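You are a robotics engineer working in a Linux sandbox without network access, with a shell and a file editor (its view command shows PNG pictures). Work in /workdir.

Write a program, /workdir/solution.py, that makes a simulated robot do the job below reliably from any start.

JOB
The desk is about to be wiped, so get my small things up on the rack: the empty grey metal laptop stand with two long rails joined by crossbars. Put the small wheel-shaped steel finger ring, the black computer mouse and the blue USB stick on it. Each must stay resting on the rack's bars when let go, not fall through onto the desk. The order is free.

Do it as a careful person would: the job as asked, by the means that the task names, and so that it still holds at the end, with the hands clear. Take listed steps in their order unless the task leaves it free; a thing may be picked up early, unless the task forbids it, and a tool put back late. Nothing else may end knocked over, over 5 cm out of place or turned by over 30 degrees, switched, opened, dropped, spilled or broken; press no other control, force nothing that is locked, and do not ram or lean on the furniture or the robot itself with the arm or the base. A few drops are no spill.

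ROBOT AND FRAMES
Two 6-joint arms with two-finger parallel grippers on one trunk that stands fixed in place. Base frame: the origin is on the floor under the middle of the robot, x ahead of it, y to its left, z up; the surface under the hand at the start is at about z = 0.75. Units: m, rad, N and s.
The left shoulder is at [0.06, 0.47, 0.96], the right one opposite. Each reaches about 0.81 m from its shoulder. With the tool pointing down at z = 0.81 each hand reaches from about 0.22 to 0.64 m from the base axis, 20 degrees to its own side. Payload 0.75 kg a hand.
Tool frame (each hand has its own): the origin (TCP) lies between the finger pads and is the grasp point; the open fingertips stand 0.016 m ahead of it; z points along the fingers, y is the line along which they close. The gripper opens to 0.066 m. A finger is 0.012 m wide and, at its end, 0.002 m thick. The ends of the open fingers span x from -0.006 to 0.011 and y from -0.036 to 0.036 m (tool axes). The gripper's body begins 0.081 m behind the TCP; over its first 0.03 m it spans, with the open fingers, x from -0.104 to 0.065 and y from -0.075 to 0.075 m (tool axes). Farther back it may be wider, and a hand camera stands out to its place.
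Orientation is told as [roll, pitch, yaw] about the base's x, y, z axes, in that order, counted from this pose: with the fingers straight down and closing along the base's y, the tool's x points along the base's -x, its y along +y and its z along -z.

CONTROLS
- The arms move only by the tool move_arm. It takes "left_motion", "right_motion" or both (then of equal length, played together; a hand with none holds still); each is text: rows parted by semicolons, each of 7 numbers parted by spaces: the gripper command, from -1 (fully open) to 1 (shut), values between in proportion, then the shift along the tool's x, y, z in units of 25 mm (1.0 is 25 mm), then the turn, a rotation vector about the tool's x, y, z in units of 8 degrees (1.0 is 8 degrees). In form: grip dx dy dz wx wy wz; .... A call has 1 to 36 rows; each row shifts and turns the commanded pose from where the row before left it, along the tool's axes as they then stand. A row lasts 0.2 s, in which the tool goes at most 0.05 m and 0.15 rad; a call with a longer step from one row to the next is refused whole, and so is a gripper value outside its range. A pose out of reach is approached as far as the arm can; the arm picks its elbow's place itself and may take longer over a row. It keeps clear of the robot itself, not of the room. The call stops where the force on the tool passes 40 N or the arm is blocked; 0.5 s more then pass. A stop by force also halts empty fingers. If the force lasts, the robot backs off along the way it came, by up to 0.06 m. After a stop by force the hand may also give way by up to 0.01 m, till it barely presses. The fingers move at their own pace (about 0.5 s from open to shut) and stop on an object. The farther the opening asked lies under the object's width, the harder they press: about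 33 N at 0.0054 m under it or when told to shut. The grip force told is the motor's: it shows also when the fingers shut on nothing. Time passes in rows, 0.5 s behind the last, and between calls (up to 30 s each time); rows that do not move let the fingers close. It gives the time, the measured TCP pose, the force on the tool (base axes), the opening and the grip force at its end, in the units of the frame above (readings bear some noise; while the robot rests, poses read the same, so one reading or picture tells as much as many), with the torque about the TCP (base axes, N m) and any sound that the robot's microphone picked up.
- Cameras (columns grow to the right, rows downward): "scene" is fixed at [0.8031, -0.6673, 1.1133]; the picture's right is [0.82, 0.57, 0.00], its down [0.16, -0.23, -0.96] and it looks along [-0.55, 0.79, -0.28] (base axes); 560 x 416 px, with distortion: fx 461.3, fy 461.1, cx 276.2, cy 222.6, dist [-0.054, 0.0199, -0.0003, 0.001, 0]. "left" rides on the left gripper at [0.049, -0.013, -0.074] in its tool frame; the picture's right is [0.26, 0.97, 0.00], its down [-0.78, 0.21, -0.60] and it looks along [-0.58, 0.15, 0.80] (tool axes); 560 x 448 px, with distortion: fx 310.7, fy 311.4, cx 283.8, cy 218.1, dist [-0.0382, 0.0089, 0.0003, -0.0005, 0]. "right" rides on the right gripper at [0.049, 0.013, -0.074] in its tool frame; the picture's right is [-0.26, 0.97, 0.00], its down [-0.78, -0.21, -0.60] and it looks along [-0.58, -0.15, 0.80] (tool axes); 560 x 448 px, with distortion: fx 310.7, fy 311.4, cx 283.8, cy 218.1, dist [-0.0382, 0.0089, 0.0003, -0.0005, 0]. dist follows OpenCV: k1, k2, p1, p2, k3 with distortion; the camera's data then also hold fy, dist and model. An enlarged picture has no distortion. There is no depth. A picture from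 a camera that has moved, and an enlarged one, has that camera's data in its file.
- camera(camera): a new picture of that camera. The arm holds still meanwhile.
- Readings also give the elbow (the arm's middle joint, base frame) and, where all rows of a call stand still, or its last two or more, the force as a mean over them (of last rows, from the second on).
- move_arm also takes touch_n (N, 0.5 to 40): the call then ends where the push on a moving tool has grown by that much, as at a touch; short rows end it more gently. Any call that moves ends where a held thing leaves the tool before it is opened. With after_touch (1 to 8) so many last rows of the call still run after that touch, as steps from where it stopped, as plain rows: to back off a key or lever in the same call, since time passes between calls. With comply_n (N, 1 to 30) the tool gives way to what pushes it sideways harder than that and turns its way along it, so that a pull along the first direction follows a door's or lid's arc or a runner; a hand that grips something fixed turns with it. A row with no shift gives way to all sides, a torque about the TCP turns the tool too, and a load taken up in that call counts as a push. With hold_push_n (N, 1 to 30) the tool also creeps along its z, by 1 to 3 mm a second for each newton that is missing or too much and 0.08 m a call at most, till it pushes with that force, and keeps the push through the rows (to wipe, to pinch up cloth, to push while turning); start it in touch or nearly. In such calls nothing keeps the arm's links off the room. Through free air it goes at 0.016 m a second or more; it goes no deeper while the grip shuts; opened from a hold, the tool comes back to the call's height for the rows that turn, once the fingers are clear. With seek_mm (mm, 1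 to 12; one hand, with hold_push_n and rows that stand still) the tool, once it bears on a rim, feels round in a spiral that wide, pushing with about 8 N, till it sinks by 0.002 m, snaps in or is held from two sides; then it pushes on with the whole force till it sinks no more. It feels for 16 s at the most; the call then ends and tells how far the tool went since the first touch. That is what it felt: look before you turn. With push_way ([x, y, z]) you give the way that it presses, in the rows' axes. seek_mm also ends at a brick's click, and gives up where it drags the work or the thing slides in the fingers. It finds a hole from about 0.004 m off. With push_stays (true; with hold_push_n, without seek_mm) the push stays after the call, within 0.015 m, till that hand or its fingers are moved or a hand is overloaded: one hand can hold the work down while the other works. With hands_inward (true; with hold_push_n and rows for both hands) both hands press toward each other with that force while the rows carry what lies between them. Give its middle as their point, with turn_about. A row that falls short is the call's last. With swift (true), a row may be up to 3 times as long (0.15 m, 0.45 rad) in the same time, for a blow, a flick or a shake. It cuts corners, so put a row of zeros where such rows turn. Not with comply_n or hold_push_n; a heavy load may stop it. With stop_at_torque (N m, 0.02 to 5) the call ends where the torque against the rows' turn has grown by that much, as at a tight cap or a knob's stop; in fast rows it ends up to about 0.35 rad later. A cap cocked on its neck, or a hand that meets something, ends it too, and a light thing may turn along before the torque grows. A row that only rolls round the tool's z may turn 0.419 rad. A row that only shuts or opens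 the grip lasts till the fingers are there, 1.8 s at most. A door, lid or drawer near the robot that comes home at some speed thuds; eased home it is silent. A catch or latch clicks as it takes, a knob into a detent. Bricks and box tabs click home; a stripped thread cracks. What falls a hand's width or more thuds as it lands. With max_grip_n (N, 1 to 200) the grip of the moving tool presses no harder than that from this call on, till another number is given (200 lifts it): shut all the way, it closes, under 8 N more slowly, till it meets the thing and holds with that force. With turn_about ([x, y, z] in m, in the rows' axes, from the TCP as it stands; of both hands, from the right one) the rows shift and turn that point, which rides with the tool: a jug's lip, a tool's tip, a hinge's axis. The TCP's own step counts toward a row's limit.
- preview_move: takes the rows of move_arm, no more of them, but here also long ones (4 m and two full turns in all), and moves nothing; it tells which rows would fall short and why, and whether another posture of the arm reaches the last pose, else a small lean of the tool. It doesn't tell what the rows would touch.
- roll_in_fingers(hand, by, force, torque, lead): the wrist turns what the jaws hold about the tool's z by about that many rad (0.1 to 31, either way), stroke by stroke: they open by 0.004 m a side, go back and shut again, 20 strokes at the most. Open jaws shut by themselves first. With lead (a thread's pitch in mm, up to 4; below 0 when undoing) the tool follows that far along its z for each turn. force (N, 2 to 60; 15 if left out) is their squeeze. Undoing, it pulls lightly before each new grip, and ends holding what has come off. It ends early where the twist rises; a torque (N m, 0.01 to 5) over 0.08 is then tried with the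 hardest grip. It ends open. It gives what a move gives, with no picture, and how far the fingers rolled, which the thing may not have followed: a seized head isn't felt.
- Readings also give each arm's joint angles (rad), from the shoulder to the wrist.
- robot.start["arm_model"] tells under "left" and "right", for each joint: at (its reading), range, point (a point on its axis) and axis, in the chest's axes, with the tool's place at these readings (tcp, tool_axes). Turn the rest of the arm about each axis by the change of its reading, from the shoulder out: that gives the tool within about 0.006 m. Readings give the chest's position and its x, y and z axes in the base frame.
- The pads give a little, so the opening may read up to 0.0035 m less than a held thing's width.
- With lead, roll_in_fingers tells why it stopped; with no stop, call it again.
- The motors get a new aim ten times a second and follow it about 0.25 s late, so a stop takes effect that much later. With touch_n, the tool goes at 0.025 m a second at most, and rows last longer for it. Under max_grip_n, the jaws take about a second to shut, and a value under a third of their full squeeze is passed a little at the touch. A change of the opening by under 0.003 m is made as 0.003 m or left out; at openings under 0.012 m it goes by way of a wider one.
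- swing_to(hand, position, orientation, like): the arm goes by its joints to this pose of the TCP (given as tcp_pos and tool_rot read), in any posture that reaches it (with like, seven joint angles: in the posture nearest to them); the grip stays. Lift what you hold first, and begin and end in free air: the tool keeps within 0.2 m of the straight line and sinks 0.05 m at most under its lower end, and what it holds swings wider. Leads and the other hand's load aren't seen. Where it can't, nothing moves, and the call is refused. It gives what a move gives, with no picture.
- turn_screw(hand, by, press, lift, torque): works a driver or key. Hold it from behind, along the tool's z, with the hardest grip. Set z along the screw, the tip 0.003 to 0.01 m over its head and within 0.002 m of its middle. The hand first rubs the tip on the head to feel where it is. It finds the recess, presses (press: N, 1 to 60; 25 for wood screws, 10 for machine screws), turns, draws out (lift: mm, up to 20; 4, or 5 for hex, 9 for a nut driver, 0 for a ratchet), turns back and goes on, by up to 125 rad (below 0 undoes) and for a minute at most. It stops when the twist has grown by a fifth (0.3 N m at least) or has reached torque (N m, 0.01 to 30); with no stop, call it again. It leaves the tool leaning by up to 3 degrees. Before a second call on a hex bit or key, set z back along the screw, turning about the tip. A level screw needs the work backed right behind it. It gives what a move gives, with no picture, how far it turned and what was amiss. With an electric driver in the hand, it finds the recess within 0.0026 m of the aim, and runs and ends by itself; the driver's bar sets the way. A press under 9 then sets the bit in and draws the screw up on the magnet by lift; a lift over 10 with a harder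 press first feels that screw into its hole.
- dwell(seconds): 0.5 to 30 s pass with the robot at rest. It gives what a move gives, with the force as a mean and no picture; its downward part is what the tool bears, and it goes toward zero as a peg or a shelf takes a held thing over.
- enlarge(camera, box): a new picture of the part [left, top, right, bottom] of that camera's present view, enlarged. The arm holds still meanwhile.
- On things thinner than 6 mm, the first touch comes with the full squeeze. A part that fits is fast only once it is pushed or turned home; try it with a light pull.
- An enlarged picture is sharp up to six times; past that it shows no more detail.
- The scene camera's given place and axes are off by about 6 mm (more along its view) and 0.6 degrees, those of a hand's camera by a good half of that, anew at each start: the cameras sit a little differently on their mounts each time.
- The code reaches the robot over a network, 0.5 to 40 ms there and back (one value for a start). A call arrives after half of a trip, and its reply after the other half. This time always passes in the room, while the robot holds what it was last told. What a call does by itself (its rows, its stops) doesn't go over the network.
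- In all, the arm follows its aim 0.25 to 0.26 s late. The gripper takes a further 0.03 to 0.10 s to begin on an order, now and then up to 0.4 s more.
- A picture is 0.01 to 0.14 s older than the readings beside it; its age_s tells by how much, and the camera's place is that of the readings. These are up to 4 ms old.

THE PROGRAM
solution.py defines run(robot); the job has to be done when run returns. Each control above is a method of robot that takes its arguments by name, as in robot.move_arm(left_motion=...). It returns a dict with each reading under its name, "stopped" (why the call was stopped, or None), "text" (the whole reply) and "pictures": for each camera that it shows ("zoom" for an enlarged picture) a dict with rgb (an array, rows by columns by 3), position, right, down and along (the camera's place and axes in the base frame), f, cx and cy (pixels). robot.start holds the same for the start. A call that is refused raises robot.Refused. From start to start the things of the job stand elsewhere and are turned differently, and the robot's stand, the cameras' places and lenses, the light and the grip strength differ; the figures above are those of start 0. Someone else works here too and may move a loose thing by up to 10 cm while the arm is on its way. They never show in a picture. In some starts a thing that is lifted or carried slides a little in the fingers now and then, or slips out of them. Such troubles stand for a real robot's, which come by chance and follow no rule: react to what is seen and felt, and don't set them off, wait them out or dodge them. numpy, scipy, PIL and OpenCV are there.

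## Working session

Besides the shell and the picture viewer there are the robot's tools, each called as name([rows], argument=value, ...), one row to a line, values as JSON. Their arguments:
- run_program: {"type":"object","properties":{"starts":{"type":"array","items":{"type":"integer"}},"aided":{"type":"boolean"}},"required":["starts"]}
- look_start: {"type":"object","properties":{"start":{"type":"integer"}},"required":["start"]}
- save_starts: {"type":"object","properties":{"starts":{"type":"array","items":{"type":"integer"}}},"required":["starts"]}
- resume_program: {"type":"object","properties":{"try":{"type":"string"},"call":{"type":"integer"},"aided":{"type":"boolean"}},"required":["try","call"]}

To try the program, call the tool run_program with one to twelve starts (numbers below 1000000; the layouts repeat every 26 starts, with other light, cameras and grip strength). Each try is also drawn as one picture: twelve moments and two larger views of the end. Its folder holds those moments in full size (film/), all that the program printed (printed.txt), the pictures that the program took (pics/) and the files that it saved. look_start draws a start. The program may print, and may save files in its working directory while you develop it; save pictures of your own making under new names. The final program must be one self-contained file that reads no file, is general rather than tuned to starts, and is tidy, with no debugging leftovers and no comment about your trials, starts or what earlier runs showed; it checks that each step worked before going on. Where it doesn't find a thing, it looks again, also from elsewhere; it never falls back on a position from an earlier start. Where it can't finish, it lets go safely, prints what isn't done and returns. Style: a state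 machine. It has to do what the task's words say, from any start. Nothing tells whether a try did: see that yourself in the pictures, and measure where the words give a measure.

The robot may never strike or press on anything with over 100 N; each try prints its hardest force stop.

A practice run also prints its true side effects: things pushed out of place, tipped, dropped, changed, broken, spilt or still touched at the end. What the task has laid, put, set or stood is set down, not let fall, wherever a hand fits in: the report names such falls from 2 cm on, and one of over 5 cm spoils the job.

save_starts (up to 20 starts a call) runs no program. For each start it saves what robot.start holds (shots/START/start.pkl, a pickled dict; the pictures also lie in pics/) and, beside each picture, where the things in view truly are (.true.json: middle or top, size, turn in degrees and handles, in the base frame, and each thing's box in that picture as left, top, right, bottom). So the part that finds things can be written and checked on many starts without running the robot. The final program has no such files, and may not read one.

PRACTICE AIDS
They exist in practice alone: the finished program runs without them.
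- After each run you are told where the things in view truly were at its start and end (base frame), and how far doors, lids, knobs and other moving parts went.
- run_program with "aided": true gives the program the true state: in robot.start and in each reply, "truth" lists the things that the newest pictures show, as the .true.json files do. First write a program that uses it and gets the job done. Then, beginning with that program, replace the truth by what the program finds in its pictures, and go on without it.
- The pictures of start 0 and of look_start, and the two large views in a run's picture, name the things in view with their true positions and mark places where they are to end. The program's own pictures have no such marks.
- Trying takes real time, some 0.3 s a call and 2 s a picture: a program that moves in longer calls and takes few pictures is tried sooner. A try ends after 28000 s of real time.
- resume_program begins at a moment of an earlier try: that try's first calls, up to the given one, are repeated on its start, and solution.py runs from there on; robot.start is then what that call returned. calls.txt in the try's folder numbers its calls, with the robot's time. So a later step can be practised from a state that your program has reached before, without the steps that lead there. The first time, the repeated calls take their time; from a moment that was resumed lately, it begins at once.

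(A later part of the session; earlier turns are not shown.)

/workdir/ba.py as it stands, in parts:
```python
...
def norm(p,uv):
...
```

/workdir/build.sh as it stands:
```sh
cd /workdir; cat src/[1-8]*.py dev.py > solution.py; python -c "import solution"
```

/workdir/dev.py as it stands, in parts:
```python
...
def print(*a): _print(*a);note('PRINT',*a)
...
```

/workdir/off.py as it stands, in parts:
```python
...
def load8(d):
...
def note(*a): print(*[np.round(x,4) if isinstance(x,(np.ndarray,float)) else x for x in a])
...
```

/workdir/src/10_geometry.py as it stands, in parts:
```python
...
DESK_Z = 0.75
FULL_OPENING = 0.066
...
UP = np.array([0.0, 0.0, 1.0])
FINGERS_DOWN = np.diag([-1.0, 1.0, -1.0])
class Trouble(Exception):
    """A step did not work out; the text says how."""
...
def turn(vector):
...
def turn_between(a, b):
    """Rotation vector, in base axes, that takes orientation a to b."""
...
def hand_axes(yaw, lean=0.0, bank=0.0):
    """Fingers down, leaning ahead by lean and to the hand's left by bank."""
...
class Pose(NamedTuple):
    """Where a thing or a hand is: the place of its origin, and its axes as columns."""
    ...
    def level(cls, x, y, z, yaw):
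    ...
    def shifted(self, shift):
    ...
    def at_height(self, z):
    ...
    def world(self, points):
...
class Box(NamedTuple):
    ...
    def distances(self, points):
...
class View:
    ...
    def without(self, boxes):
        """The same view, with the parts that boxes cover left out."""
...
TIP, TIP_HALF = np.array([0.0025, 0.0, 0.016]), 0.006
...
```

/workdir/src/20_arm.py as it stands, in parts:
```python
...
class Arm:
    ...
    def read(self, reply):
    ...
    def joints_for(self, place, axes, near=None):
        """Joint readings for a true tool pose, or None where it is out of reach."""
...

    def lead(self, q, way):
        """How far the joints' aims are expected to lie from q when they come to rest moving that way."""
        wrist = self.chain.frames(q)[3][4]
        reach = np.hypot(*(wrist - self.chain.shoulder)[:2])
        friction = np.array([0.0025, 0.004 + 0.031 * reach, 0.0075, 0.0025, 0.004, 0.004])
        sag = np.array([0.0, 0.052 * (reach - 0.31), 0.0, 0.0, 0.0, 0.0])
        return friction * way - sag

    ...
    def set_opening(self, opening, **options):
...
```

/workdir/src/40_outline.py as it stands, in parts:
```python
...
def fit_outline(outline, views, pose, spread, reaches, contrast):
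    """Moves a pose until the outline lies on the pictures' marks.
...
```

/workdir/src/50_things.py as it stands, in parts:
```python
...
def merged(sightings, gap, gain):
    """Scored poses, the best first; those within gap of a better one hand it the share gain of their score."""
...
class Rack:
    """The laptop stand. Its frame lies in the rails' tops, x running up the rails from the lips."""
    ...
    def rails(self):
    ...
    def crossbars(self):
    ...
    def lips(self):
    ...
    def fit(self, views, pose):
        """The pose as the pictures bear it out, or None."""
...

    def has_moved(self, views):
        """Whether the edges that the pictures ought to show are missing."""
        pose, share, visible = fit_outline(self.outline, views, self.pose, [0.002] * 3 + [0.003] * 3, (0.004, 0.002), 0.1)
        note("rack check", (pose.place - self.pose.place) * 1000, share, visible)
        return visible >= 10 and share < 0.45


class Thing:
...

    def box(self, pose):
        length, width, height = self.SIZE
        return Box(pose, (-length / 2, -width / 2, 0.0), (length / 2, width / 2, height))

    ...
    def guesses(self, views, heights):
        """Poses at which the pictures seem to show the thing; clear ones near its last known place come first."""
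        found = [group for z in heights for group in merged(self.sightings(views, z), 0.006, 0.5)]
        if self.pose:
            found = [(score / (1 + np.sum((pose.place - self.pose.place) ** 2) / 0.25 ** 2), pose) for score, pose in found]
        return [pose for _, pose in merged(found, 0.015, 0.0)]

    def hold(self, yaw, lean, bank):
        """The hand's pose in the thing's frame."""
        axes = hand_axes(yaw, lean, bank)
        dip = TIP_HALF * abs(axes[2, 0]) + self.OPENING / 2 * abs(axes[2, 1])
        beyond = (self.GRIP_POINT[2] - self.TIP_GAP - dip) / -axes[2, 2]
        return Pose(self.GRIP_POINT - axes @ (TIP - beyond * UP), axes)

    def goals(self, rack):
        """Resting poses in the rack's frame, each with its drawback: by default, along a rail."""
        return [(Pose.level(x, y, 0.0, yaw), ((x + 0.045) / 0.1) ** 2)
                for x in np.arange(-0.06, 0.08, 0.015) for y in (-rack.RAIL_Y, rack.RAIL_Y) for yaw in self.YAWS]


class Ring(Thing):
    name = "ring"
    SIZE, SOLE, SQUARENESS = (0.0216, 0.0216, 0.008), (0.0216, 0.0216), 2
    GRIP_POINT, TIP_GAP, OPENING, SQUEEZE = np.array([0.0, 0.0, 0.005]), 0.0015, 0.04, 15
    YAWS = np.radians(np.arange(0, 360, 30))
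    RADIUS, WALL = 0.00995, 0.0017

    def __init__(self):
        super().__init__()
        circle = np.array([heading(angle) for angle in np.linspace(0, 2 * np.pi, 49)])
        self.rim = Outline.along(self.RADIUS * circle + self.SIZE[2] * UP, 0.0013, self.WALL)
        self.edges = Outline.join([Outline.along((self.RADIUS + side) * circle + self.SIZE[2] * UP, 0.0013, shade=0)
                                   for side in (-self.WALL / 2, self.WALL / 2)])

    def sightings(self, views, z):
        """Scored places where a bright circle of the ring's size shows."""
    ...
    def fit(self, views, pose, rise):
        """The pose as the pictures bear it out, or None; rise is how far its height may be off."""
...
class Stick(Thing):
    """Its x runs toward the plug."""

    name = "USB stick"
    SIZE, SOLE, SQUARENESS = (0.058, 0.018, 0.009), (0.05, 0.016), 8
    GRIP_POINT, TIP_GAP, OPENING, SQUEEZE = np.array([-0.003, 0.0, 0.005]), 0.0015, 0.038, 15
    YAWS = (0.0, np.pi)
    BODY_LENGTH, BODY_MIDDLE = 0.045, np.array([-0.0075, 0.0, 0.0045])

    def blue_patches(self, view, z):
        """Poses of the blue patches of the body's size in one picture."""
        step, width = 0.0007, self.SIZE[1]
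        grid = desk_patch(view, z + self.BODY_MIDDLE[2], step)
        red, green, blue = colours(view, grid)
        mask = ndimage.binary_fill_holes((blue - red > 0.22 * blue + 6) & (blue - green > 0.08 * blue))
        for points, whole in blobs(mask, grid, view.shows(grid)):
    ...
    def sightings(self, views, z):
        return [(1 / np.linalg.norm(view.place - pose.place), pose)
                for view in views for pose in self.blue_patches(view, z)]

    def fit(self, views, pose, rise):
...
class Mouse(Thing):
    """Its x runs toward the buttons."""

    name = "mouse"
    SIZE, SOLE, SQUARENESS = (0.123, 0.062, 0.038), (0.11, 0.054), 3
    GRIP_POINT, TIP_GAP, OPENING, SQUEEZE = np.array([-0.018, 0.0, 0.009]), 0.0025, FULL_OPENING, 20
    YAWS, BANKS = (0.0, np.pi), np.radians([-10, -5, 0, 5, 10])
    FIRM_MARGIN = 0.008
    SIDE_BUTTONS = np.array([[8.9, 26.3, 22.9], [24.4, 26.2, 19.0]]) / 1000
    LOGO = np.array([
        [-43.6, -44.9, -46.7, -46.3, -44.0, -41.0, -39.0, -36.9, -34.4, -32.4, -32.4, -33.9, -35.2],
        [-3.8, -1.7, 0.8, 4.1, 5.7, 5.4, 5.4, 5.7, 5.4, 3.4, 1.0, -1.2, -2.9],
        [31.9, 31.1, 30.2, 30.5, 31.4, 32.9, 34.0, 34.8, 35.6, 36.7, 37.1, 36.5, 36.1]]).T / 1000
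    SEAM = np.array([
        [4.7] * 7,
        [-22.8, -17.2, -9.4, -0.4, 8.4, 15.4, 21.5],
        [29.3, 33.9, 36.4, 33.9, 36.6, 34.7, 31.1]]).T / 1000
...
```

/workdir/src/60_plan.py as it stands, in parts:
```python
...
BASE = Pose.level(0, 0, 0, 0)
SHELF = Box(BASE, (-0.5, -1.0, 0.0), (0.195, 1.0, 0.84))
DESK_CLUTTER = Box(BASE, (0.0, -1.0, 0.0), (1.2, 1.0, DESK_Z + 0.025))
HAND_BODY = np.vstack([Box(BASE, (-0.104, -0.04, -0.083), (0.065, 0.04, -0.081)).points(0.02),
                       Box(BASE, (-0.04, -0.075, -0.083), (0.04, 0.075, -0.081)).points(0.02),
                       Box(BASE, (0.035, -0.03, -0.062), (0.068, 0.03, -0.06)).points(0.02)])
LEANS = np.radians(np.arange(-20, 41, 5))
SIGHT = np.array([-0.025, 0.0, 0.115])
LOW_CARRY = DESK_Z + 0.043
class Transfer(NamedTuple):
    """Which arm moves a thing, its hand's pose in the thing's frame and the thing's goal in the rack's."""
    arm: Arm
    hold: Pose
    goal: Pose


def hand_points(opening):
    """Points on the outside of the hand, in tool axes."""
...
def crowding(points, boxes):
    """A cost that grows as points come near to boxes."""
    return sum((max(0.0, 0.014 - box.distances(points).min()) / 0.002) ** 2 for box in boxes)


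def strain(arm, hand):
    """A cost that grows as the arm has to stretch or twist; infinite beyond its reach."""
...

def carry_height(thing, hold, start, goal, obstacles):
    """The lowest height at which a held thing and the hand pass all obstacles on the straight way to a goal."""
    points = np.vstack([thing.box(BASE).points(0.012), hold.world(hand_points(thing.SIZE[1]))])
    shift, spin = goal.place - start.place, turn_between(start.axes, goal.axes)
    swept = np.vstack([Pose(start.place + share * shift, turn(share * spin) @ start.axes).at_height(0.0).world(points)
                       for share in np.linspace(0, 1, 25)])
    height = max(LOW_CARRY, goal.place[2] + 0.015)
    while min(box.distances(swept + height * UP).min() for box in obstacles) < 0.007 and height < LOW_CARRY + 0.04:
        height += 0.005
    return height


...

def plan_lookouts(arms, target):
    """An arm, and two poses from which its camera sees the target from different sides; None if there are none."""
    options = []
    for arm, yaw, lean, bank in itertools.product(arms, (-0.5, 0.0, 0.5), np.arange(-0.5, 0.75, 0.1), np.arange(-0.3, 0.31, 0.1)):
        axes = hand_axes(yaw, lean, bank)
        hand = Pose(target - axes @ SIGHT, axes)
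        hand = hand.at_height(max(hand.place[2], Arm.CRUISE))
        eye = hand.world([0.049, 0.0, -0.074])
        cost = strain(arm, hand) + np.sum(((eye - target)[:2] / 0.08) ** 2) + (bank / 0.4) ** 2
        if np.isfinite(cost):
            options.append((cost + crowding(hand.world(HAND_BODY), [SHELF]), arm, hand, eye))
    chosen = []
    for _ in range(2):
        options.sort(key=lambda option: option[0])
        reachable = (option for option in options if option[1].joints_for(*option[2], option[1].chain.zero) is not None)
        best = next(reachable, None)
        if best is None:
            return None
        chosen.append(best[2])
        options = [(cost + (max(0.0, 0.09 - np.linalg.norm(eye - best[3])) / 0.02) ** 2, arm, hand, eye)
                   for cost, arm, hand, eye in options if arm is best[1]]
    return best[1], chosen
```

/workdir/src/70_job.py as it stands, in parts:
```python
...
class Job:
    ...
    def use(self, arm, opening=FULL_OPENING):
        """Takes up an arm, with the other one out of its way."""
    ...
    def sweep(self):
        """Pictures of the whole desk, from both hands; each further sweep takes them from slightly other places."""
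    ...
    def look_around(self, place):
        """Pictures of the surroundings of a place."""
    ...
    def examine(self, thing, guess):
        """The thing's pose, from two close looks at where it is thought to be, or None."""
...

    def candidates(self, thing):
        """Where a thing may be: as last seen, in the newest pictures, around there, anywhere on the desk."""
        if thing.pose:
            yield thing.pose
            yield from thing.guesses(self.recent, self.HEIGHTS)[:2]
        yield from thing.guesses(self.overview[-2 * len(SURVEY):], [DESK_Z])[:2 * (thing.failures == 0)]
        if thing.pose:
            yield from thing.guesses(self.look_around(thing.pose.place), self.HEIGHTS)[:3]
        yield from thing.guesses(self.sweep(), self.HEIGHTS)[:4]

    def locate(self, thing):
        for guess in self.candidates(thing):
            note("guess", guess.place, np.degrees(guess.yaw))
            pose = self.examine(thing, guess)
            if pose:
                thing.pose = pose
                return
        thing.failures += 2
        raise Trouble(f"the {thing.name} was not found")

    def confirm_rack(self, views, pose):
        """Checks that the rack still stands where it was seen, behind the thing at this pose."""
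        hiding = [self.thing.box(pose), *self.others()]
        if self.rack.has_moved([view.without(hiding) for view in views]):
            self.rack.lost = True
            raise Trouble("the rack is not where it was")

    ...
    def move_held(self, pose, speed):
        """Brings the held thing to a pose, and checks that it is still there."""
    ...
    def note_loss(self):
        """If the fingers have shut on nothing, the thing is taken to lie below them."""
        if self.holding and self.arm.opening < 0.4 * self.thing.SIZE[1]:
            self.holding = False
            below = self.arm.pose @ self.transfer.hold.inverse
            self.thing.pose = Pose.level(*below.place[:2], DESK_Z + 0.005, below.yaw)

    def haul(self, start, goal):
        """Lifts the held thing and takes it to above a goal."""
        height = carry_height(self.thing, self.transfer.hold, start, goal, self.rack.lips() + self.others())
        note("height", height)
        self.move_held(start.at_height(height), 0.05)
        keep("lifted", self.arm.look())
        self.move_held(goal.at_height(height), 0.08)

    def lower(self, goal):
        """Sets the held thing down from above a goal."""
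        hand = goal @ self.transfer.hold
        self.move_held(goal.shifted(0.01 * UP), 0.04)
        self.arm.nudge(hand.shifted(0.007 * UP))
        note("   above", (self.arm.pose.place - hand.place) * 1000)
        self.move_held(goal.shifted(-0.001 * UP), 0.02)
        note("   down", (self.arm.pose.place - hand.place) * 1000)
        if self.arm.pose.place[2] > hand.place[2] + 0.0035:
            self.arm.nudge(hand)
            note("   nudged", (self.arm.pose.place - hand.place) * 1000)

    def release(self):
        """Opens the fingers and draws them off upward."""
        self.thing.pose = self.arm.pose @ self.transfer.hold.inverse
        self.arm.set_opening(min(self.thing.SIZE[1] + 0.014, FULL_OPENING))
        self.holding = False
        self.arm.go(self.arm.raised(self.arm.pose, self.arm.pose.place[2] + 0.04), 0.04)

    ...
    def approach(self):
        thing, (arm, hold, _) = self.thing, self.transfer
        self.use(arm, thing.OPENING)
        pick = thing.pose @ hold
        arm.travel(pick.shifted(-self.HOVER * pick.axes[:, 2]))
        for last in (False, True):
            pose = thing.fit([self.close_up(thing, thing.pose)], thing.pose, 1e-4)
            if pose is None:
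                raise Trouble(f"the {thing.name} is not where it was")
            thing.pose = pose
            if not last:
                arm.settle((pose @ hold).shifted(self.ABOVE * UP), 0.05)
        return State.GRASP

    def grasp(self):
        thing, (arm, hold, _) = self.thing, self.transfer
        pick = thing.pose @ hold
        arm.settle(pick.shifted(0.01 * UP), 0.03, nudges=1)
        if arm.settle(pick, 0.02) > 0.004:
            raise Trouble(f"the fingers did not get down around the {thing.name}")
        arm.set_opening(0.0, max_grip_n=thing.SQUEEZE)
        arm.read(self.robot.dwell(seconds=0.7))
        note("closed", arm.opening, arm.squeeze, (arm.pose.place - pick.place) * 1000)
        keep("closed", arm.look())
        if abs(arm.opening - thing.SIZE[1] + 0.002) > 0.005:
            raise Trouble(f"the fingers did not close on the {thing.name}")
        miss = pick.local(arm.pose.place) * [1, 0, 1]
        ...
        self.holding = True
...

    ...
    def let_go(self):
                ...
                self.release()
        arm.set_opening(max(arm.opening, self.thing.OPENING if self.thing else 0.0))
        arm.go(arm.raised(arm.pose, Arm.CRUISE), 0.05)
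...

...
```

```bash
cd /workdir && python - <<'E'
p='src/50_things.py';s=open(p).read()
a=s.index("    def has_moved(self, views):");b=s.index("    def box(self, pose):")
s=s[:a]+'''    def confirm(self, views):
        """Whether the pictures show the edges where they are expected; a small shift, clearly seen, is taken over."""
        pose, share, visible = fit_outline(self.outline, views, self.pose, [0.01, 0.01, 1e-4, 1e-3, 1e-3, 0.05],
                                           (0.007, 0.004, 0.002), 0.1)
        note("rack follow", (pose.place - self.pose.place) * 1000, share, visible)
        if visible > 150 and share > 0.85:
            self.pose = pose
        pose, share, visible = fit_outline(self.outline, views, self.pose, [0.002] * 3 + [0.003] * 3, (0.004, 0.002), 0.1)
        note("rack check", (pose.place - self.pose.place) * 1000, share, visible)
        return visible < 10 or share > 0.45


class Grip(NamedTuple):
    """A way to take a thing: at which point of it, at which headings of the hand, and with how much to spare."""
    point: tuple
    yaws: tuple
    width: float
    opening: float
    drawback: float = 0.0

    TIP_GAP = 0.0025

    def hold(self, yaw, lean, bank):
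        """The hand's pose in the thing's frame, with the fingertips just over its underside."""
        axes = hand_axes(yaw, lean, bank)
        dip = TIP_HALF * abs(axes[2, 0]) + self.opening / 2 * abs(axes[2, 1])
        beyond = (self.point[2] - self.TIP_GAP - dip) / -axes[2, 2]
        return Pose(self.point - axes @ (TIP - beyond * UP), axes)


class Thing:
    """A thing to go on the rack. Its frame lies in the middle of its underside.

    Each kind tells its SIZE, the shape of its SOLE, its GRIPS, how hard it is gripped (SQUEEZE),
    the cost of a sideways tilt of the hand (BANK_COST) and its headings along a rail (YAWS)."""

    FIRM_MARGIN, SQUEEZE, BANK_COST = 0.005, 15, 200
    YAWS = (0.0, np.pi)

    def __init__(self):
        self.pose = None
        self.placed = False
        self.failures = 0
        self.failed_transfers = []

'''+s[b:]
a=s.index("    def hold(self, yaw, lean, bank):\n        \"\"\"The hand's pose in the thing's frame.\"\"\"");b=s.index("    def goals(self, rack):\n        \"\"\"Resting poses in the rack's frame, each with its drawback: by default")
s=s[:a]+s[b:]
s=s.replace('''        found = [group for z in heights for group in merged(self.sightings(views, z), 0.006, 0.5)]
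''','''        found = [(score / (1 + (z - DESK_Z) / 0.2), pose)
                 for z in heights for score, pose in merged(self.sightings(views, z), 0.006, 0.5)]
''')
s=s.replace('''    GRIP_POINT, TIP_GAP, OPENING, SQUEEZE = np.array([0.0, 0.0, 0.005]), 0.0015, 0.04, 15
    YAWS = np.radians(np.arange(0, 360, 30))
''','''    YAWS = tuple(np.radians(np.arange(0, 360, 30)))
    GRIPS = [Grip((0.0, 0.0, 0.005), YAWS, 0.021, 0.038)]
''')
s=s.replace('''    GRIP_POINT, TIP_GAP, OPENING, SQUEEZE = np.array([-0.003, 0.0, 0.005]), 0.0015, 0.038, 15
    YAWS = (0.0, np.pi)
''','''    GRIPS = [Grip((-0.003, 0.0, 0.005), (0.0, np.pi), 0.017, 0.036),
             Grip((-0.001, 0.0, 0.005), (-np.pi / 2, np.pi / 2), 0.057, FULL_OPENING, 15.0)]
''')
s=s.replace('''    GRIP_POINT, TIP_GAP, OPENING, SQUEEZE = np.array([-0.018, 0.0, 0.009]), 0.0025, FULL_OPENING, 20
    YAWS, BANKS = (0.0, np.pi), np.radians([-10, -5, 0, 5, 10])
    FIRM_MARGIN = 0.008
''','''    GRIPS = [Grip((-0.018, 0.0, 0.009), (0.0, np.pi), 0.06, FULL_OPENING)]
    FIRM_MARGIN, SQUEEZE, BANK_COST = 0.008, 20, 50
''')
s=s.replace('''        return [(1 / np.linalg.norm(view.place - pose.place), pose)
                for view in views for pose in self.blue_patches(view, z)]
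''','''        return [(1 / np.linalg.norm(view.place - pose.at_height(DESK_Z).place), pose)
                for view in views for pose in self.blue_patches(view, z)]
''')
open(p,'w').write(s)

p='src/60_plan.py';s=open(p).read()
s=s.replace("(0.195, 1.0, 0.84))","(0.185, 1.0, 0.84))")
s=s.replace("LEANS = np.radians(np.arange(-20, 41, 5))","LEANS, BANKS = np.radians(np.arange(-30, 41, 5)), np.radians(np.arange(-10, 11, 5))")
s=s.replace('''    arm: Arm
    hold: Pose''','''    arm: Arm
    grip: Grip
    hold: Pose''').replace('''Which arm moves a thing, its hand's pose in the thing's frame and the thing's goal in the rack's.''','''Which arm moves a thing in which grip, its hand's pose in the thing's frame and the thing's goal in the rack's.''')
a=s.index("def carry_height(");b=s.index("def plan_lookouts(")
s=s[:a]+'''def carry_height(thing, transfer, start, goal, obstacles):
    """The lowest height at which a held thing and the hand pass all obstacles on the straight way to a goal."""
    points = np.vstack([thing.box(BASE).points(0.012), transfer.hold.world(hand_points(transfer.grip.width))])
    shift, spin = goal.place - start.place, turn_between(start.axes, goal.axes)
    way = [Pose(start.place + share * shift, turn(share * spin) @ start.axes) for share in np.linspace(0, 1, 25)]
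    swept = np.vstack([pose.at_height(0.0).world(points) for pose in way])
    height = max(LOW_CARRY, goal.place[2] + 0.015)
    while min(box.distances(swept + height * UP).min() for box in obstacles) < 0.007 and height < LOW_CARRY + 0.04:
        height += 0.005
    return height


def plan_picks(arms, thing, obstacles):
    """Every arm, grip and hold with which a thing can be taken where it lies, with its cost."""
    for arm, grip in itertools.product(arms, thing.GRIPS):
        hand = hand_points(grip.opening)
        for yaw, lean, bank in itertools.product(grip.yaws, LEANS, BANKS):
            hold = grip.hold(yaw, lean, bank)
            pick = thing.pose @ hold
            cost = grip.drawback + strain(arm, pick) + (lean / 0.35) ** 2 + thing.BANK_COST * bank ** 2
            if np.isfinite(cost):
                cost += crowding(pick.world(hand), obstacles) + crowding(pick.world(HAND_BODY), [DESK_CLUTTER]) / 10
                cost += sum(failed.arm is arm and np.linalg.norm(turn_between(failed.hold.axes, hold.axes)) < 0.1
                            for failed in thing.failed_transfers)
                yield cost, arm, grip, hold


def plan_transfer(arms, thing, rack, others):
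    """The least awkward way to take a thing and set it on the rack; others are boxes to keep clear of."""
    goals = [(drawback, goal, rack.pose @ goal) for goal, drawback in thing.goals(rack)]
    goals.sort(key=lambda option: option[0])
    body, obstacles = thing.box(BASE).points(0.012), rack.lips() + others
    picks = plan_picks(arms, thing, [SHELF, *obstacles, *rack.rails(), *rack.crossbars()])
    best, least = None, np.inf
    for pick_cost, arm, grip, hold in sorted(picks, key=lambda pick: pick[0]):
        if pick_cost >= least or not arm.reaches(thing.pose @ hold):
            continue
        hand = hand_points(grip.opening)
        for drawback, goal, resting in goals:
            transfer, place = Transfer(arm, grip, hold, goal), resting @ hold
            cost = pick_cost + drawback + strain(arm, place)
            if cost < least:
                cost += crowding(np.vstack([place.world(hand), resting.world(body)]), [SHELF, *obstacles])
            if cost < least:
                cost += (carry_height(thing, transfer, thing.pose, resting, obstacles) - LOW_CARRY) / 0.003
            if cost < least and arm.reaches(place):
                best, least = transfer, cost
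    if best is None:
        raise Trouble(f"no hand can take the {thing.name} from where it lies to the rack")
    note("plan", thing.name, best.arm.side, round(least, 1), "goal", best.goal.place, round(np.degrees(best.goal.yaw)), best.grip.width,
         "pick rpy", np.degrees(Rotation.from_matrix((thing.pose @ best.hold).axes @ FINGERS_DOWN).as_euler("xyz")).round())
    return best


'''+s[b:]
s=s.replace("if option[1].joints_for(*option[2], option[1].chain.zero) is not None)","if option[1].reaches(option[2]))")
open(p,'w').write(s)

p='src/20_arm.py';s=open(p).read()
s=s.replace('''    def lead(self, q, way):''','''    def reaches(self, hand):
        return self.joints_for(*hand, self.chain.zero) is not None

    def lead(self, q, way):''')
open(p,'w').write(s)

p='src/70_job.py';s=open(p).read()
s=s.replace('''        if self.rack.has_moved([view.without(hiding) for view in views]):''','''        if not self.rack.confirm([view.without(hiding) for view in views]):''')
s=s.replace("thing, (arm, hold, _) = self.thing, self.transfer","thing, (arm, grip, hold, _) = self.thing, self.transfer")
s=s.replace("self.use(arm, thing.OPENING)","self.use(arm, grip.opening)")
s=s.replace("abs(arm.opening - thing.SIZE[1] + 0.002) > 0.005","abs(arm.opening - grip.width) > 0.005")
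s=s.replace("self.arm.opening < 0.4 * self.thing.SIZE[1]","self.arm.opening < 0.4 * self.transfer.grip.width")
s=s.replace("carry_height(self.thing, self.transfer.hold, start","carry_height(self.thing, self.transfer, start")
s=s.replace("min(self.thing.SIZE[1] + 0.014, FULL_OPENING)","min(self.transfer.grip.width + 0.014, FULL_OPENING)")
s=s.replace("arm.set_opening(max(arm.opening, self.thing.OPENING if self.thing else 0.0))","arm.set_opening(self.transfer.grip.opening if self.transfer else FULL_OPENING)")
s=s.replace("self.move_held(goal.shifted(-0.001 * UP), 0.02)","self.move_held(goal, 0.02)")
a=s.index("    def candidates(self, thing):");b=s.index("    def confirm_rack(")
s=s[:a]+'''    def candidates(self, thing):
        """Lists of places where a thing may be: as last seen, in the newest pictures, around there, anywhere."""
        if thing.pose:
            yield [thing.pose]
            for _ in range(2):
                yield thing.guesses(self.recent[:4], self.HEIGHTS)[:1]
            yield thing.guesses(self.look_around(thing.pose.place), self.HEIGHTS)[:3]
        yield thing.guesses(self.sweep(), self.HEIGHTS)[:4]

    def locate(self, thing):
        tried = []
        for guess in itertools.chain.from_iterable(self.candidates(thing)):
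            if all(np.linalg.norm(guess.place - place) > 0.003 for place in tried):
                note("guess", guess.place, np.degrees(guess.yaw))
                tried.append(guess.place)
                pose = self.examine(thing, guess)
                if pose:
                    thing.pose = pose
                    return
        thing.failures += 2
        raise Trouble(f"the {thing.name} was not found")

'''+s[b:]
open(p,'w').write(s)
E
sh build.sh; cat > t.py <<'E'
from off import *
log,arms,views,more,T=load8('015_start12');A=list(arms.values())
rack=Rack();rack.pose=rack.fit(views,rack.guess(views))
m,st,r=Mouse(),Stick(),Ring();m.pose=rack.pose@Pose.level(0.037,0,0,0)
for x,y,yaw in ((0.245,-0.21,97),(0.225,-0.21,90),(0.21,-0.21,90),(0.23,-0.21,20),(0.33,-0.075,0),(0.33,0.03,90),(0.42,-0.11,10)):
    st.pose=Pose.level(x,y,0.75,np.radians(yaw));t0=time.time();print(x,y,yaw,end=' ');plan_transfer(A,st,rack,[m.box(m.pose)]);print('   t',round(time.time()-t0,1))
for x,y in ((0.21,0.2),(0.23,0.2),(0.3,0.25),(0.33,0.13),(0.33,0.07),(0.42,0.075),(0.255,0.1)):
    r.pose=Pose.level(x,y,0.75,0);t0=time.time();print(x,y,end=' ');plan_transfer(A,r,rack,[m.box(m.pose)]);print('   t',round(time.time()-t0,1))
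E
python t.py
```

```text
rack fit [0.3818 0.0276 0.7663] [-0.1655 -3.5627 -0.4022] 0.9227 2187
0.245 -0.21 97 plan USB stick right 7.4 goal [-0.045  -0.0724  0.    ] 0 0.017 pick rpy [10. -5. 96.]
   t 0.2
0.225 -0.21 90 plan USB stick right 17.7 goal [-0.03   -0.0724  0.    ] 0 0.057 pick rpy [ 0. 25.  0.]
   t 0.2
0.21 -0.21 90 plan USB stick right 18.6 goal [-0.03   -0.0724  0.    ] 0 0.057 pick rpy [ 0. 30.  0.]
   t 0.2
0.23 -0.21 20 plan USB stick right 7.2 goal [-0.06   -0.0724  0.    ] 0 0.017 pick rpy [ 5. 20. 22.]
   t 0.2
0.33 -0.075 0 plan USB stick right 22.3 goal [-0.03   -0.0724  0.    ] 0 0.057 pick rpy [  6. -30.  87.]
   t 0.2
0.33 0.03 90 plan USB stick left 21.2 goal [-0.03    0.0724  0.    ] 0 0.057 pick rpy [ 0. -5.  0.]
   t 10.3
0.42 -0.11 10 plan USB stick right 0.1 goal [-0.045  -0.0724  0.    ] 0 0.017 pick rpy [ 0. -5. 10.]
   t 0.2
0.21 0.2 plan ring left 2.9 goal [-0.045   0.0724  0.    ] 60 0.021 pick rpy [ 0. 30.  0.]
   t 0.5
0.23 0.2 plan ring left 1.7 goal [-0.06    0.0724  0.    ] -30 0.021 pick rpy [ 0. 20.  0.]
   t 0.5
0.3 0.25 plan ring left 0.0 goal [-0.06    0.0724  0.    ] 0 0.021 pick rpy [0. 0. 0.]
   t 0.4
0.33 0.13 plan ring left 4.9 goal [-0.045   0.0724  0.    ] 90 0.021 pick rpy [  0. -30. -90.]
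   t 0.5
0.33 0.07 plan ring left 42.3 goal [-0.045   0.0724  0.    ] 90 0.021 pick rpy [ -5. -10. -89.]
   t 0.6
0.42 0.075 plan ring left 104.7 goal [-0.06    0.0724  0.    ] 0 0.021 pick rpy [0. 0. 0.]
   t 21.9
0.255 0.1 plan ring left 33.7 goal [-0.06    0.0724  0.    ] 0 0.021 pick rpy [0. 5. 0.]
   t 0.5
```

```bash
cd /workdir && python - <<'E'
p='src/60_plan.py';s=open(p).read()
s=s.replace('''    """A cost that grows as points come near to boxes."""
    return sum((max(0.0, 0.014 - box.distances(points).min()) / 0.002) ** 2 for box in boxes)
''','''    """A cost that grows as points come near to boxes, and steeply where they touch."""
    gaps = np.array([box.distances(points).min() for box in boxes])
    return np.sum((np.maximum(0.014 - gaps, 0) / 0.002) ** 2 + (np.maximum(0.003 - gaps, 0) / 0.0002) ** 2)
''')
open(p,'w').write(s)
E
sh build.sh
```

```text
(no output)
```

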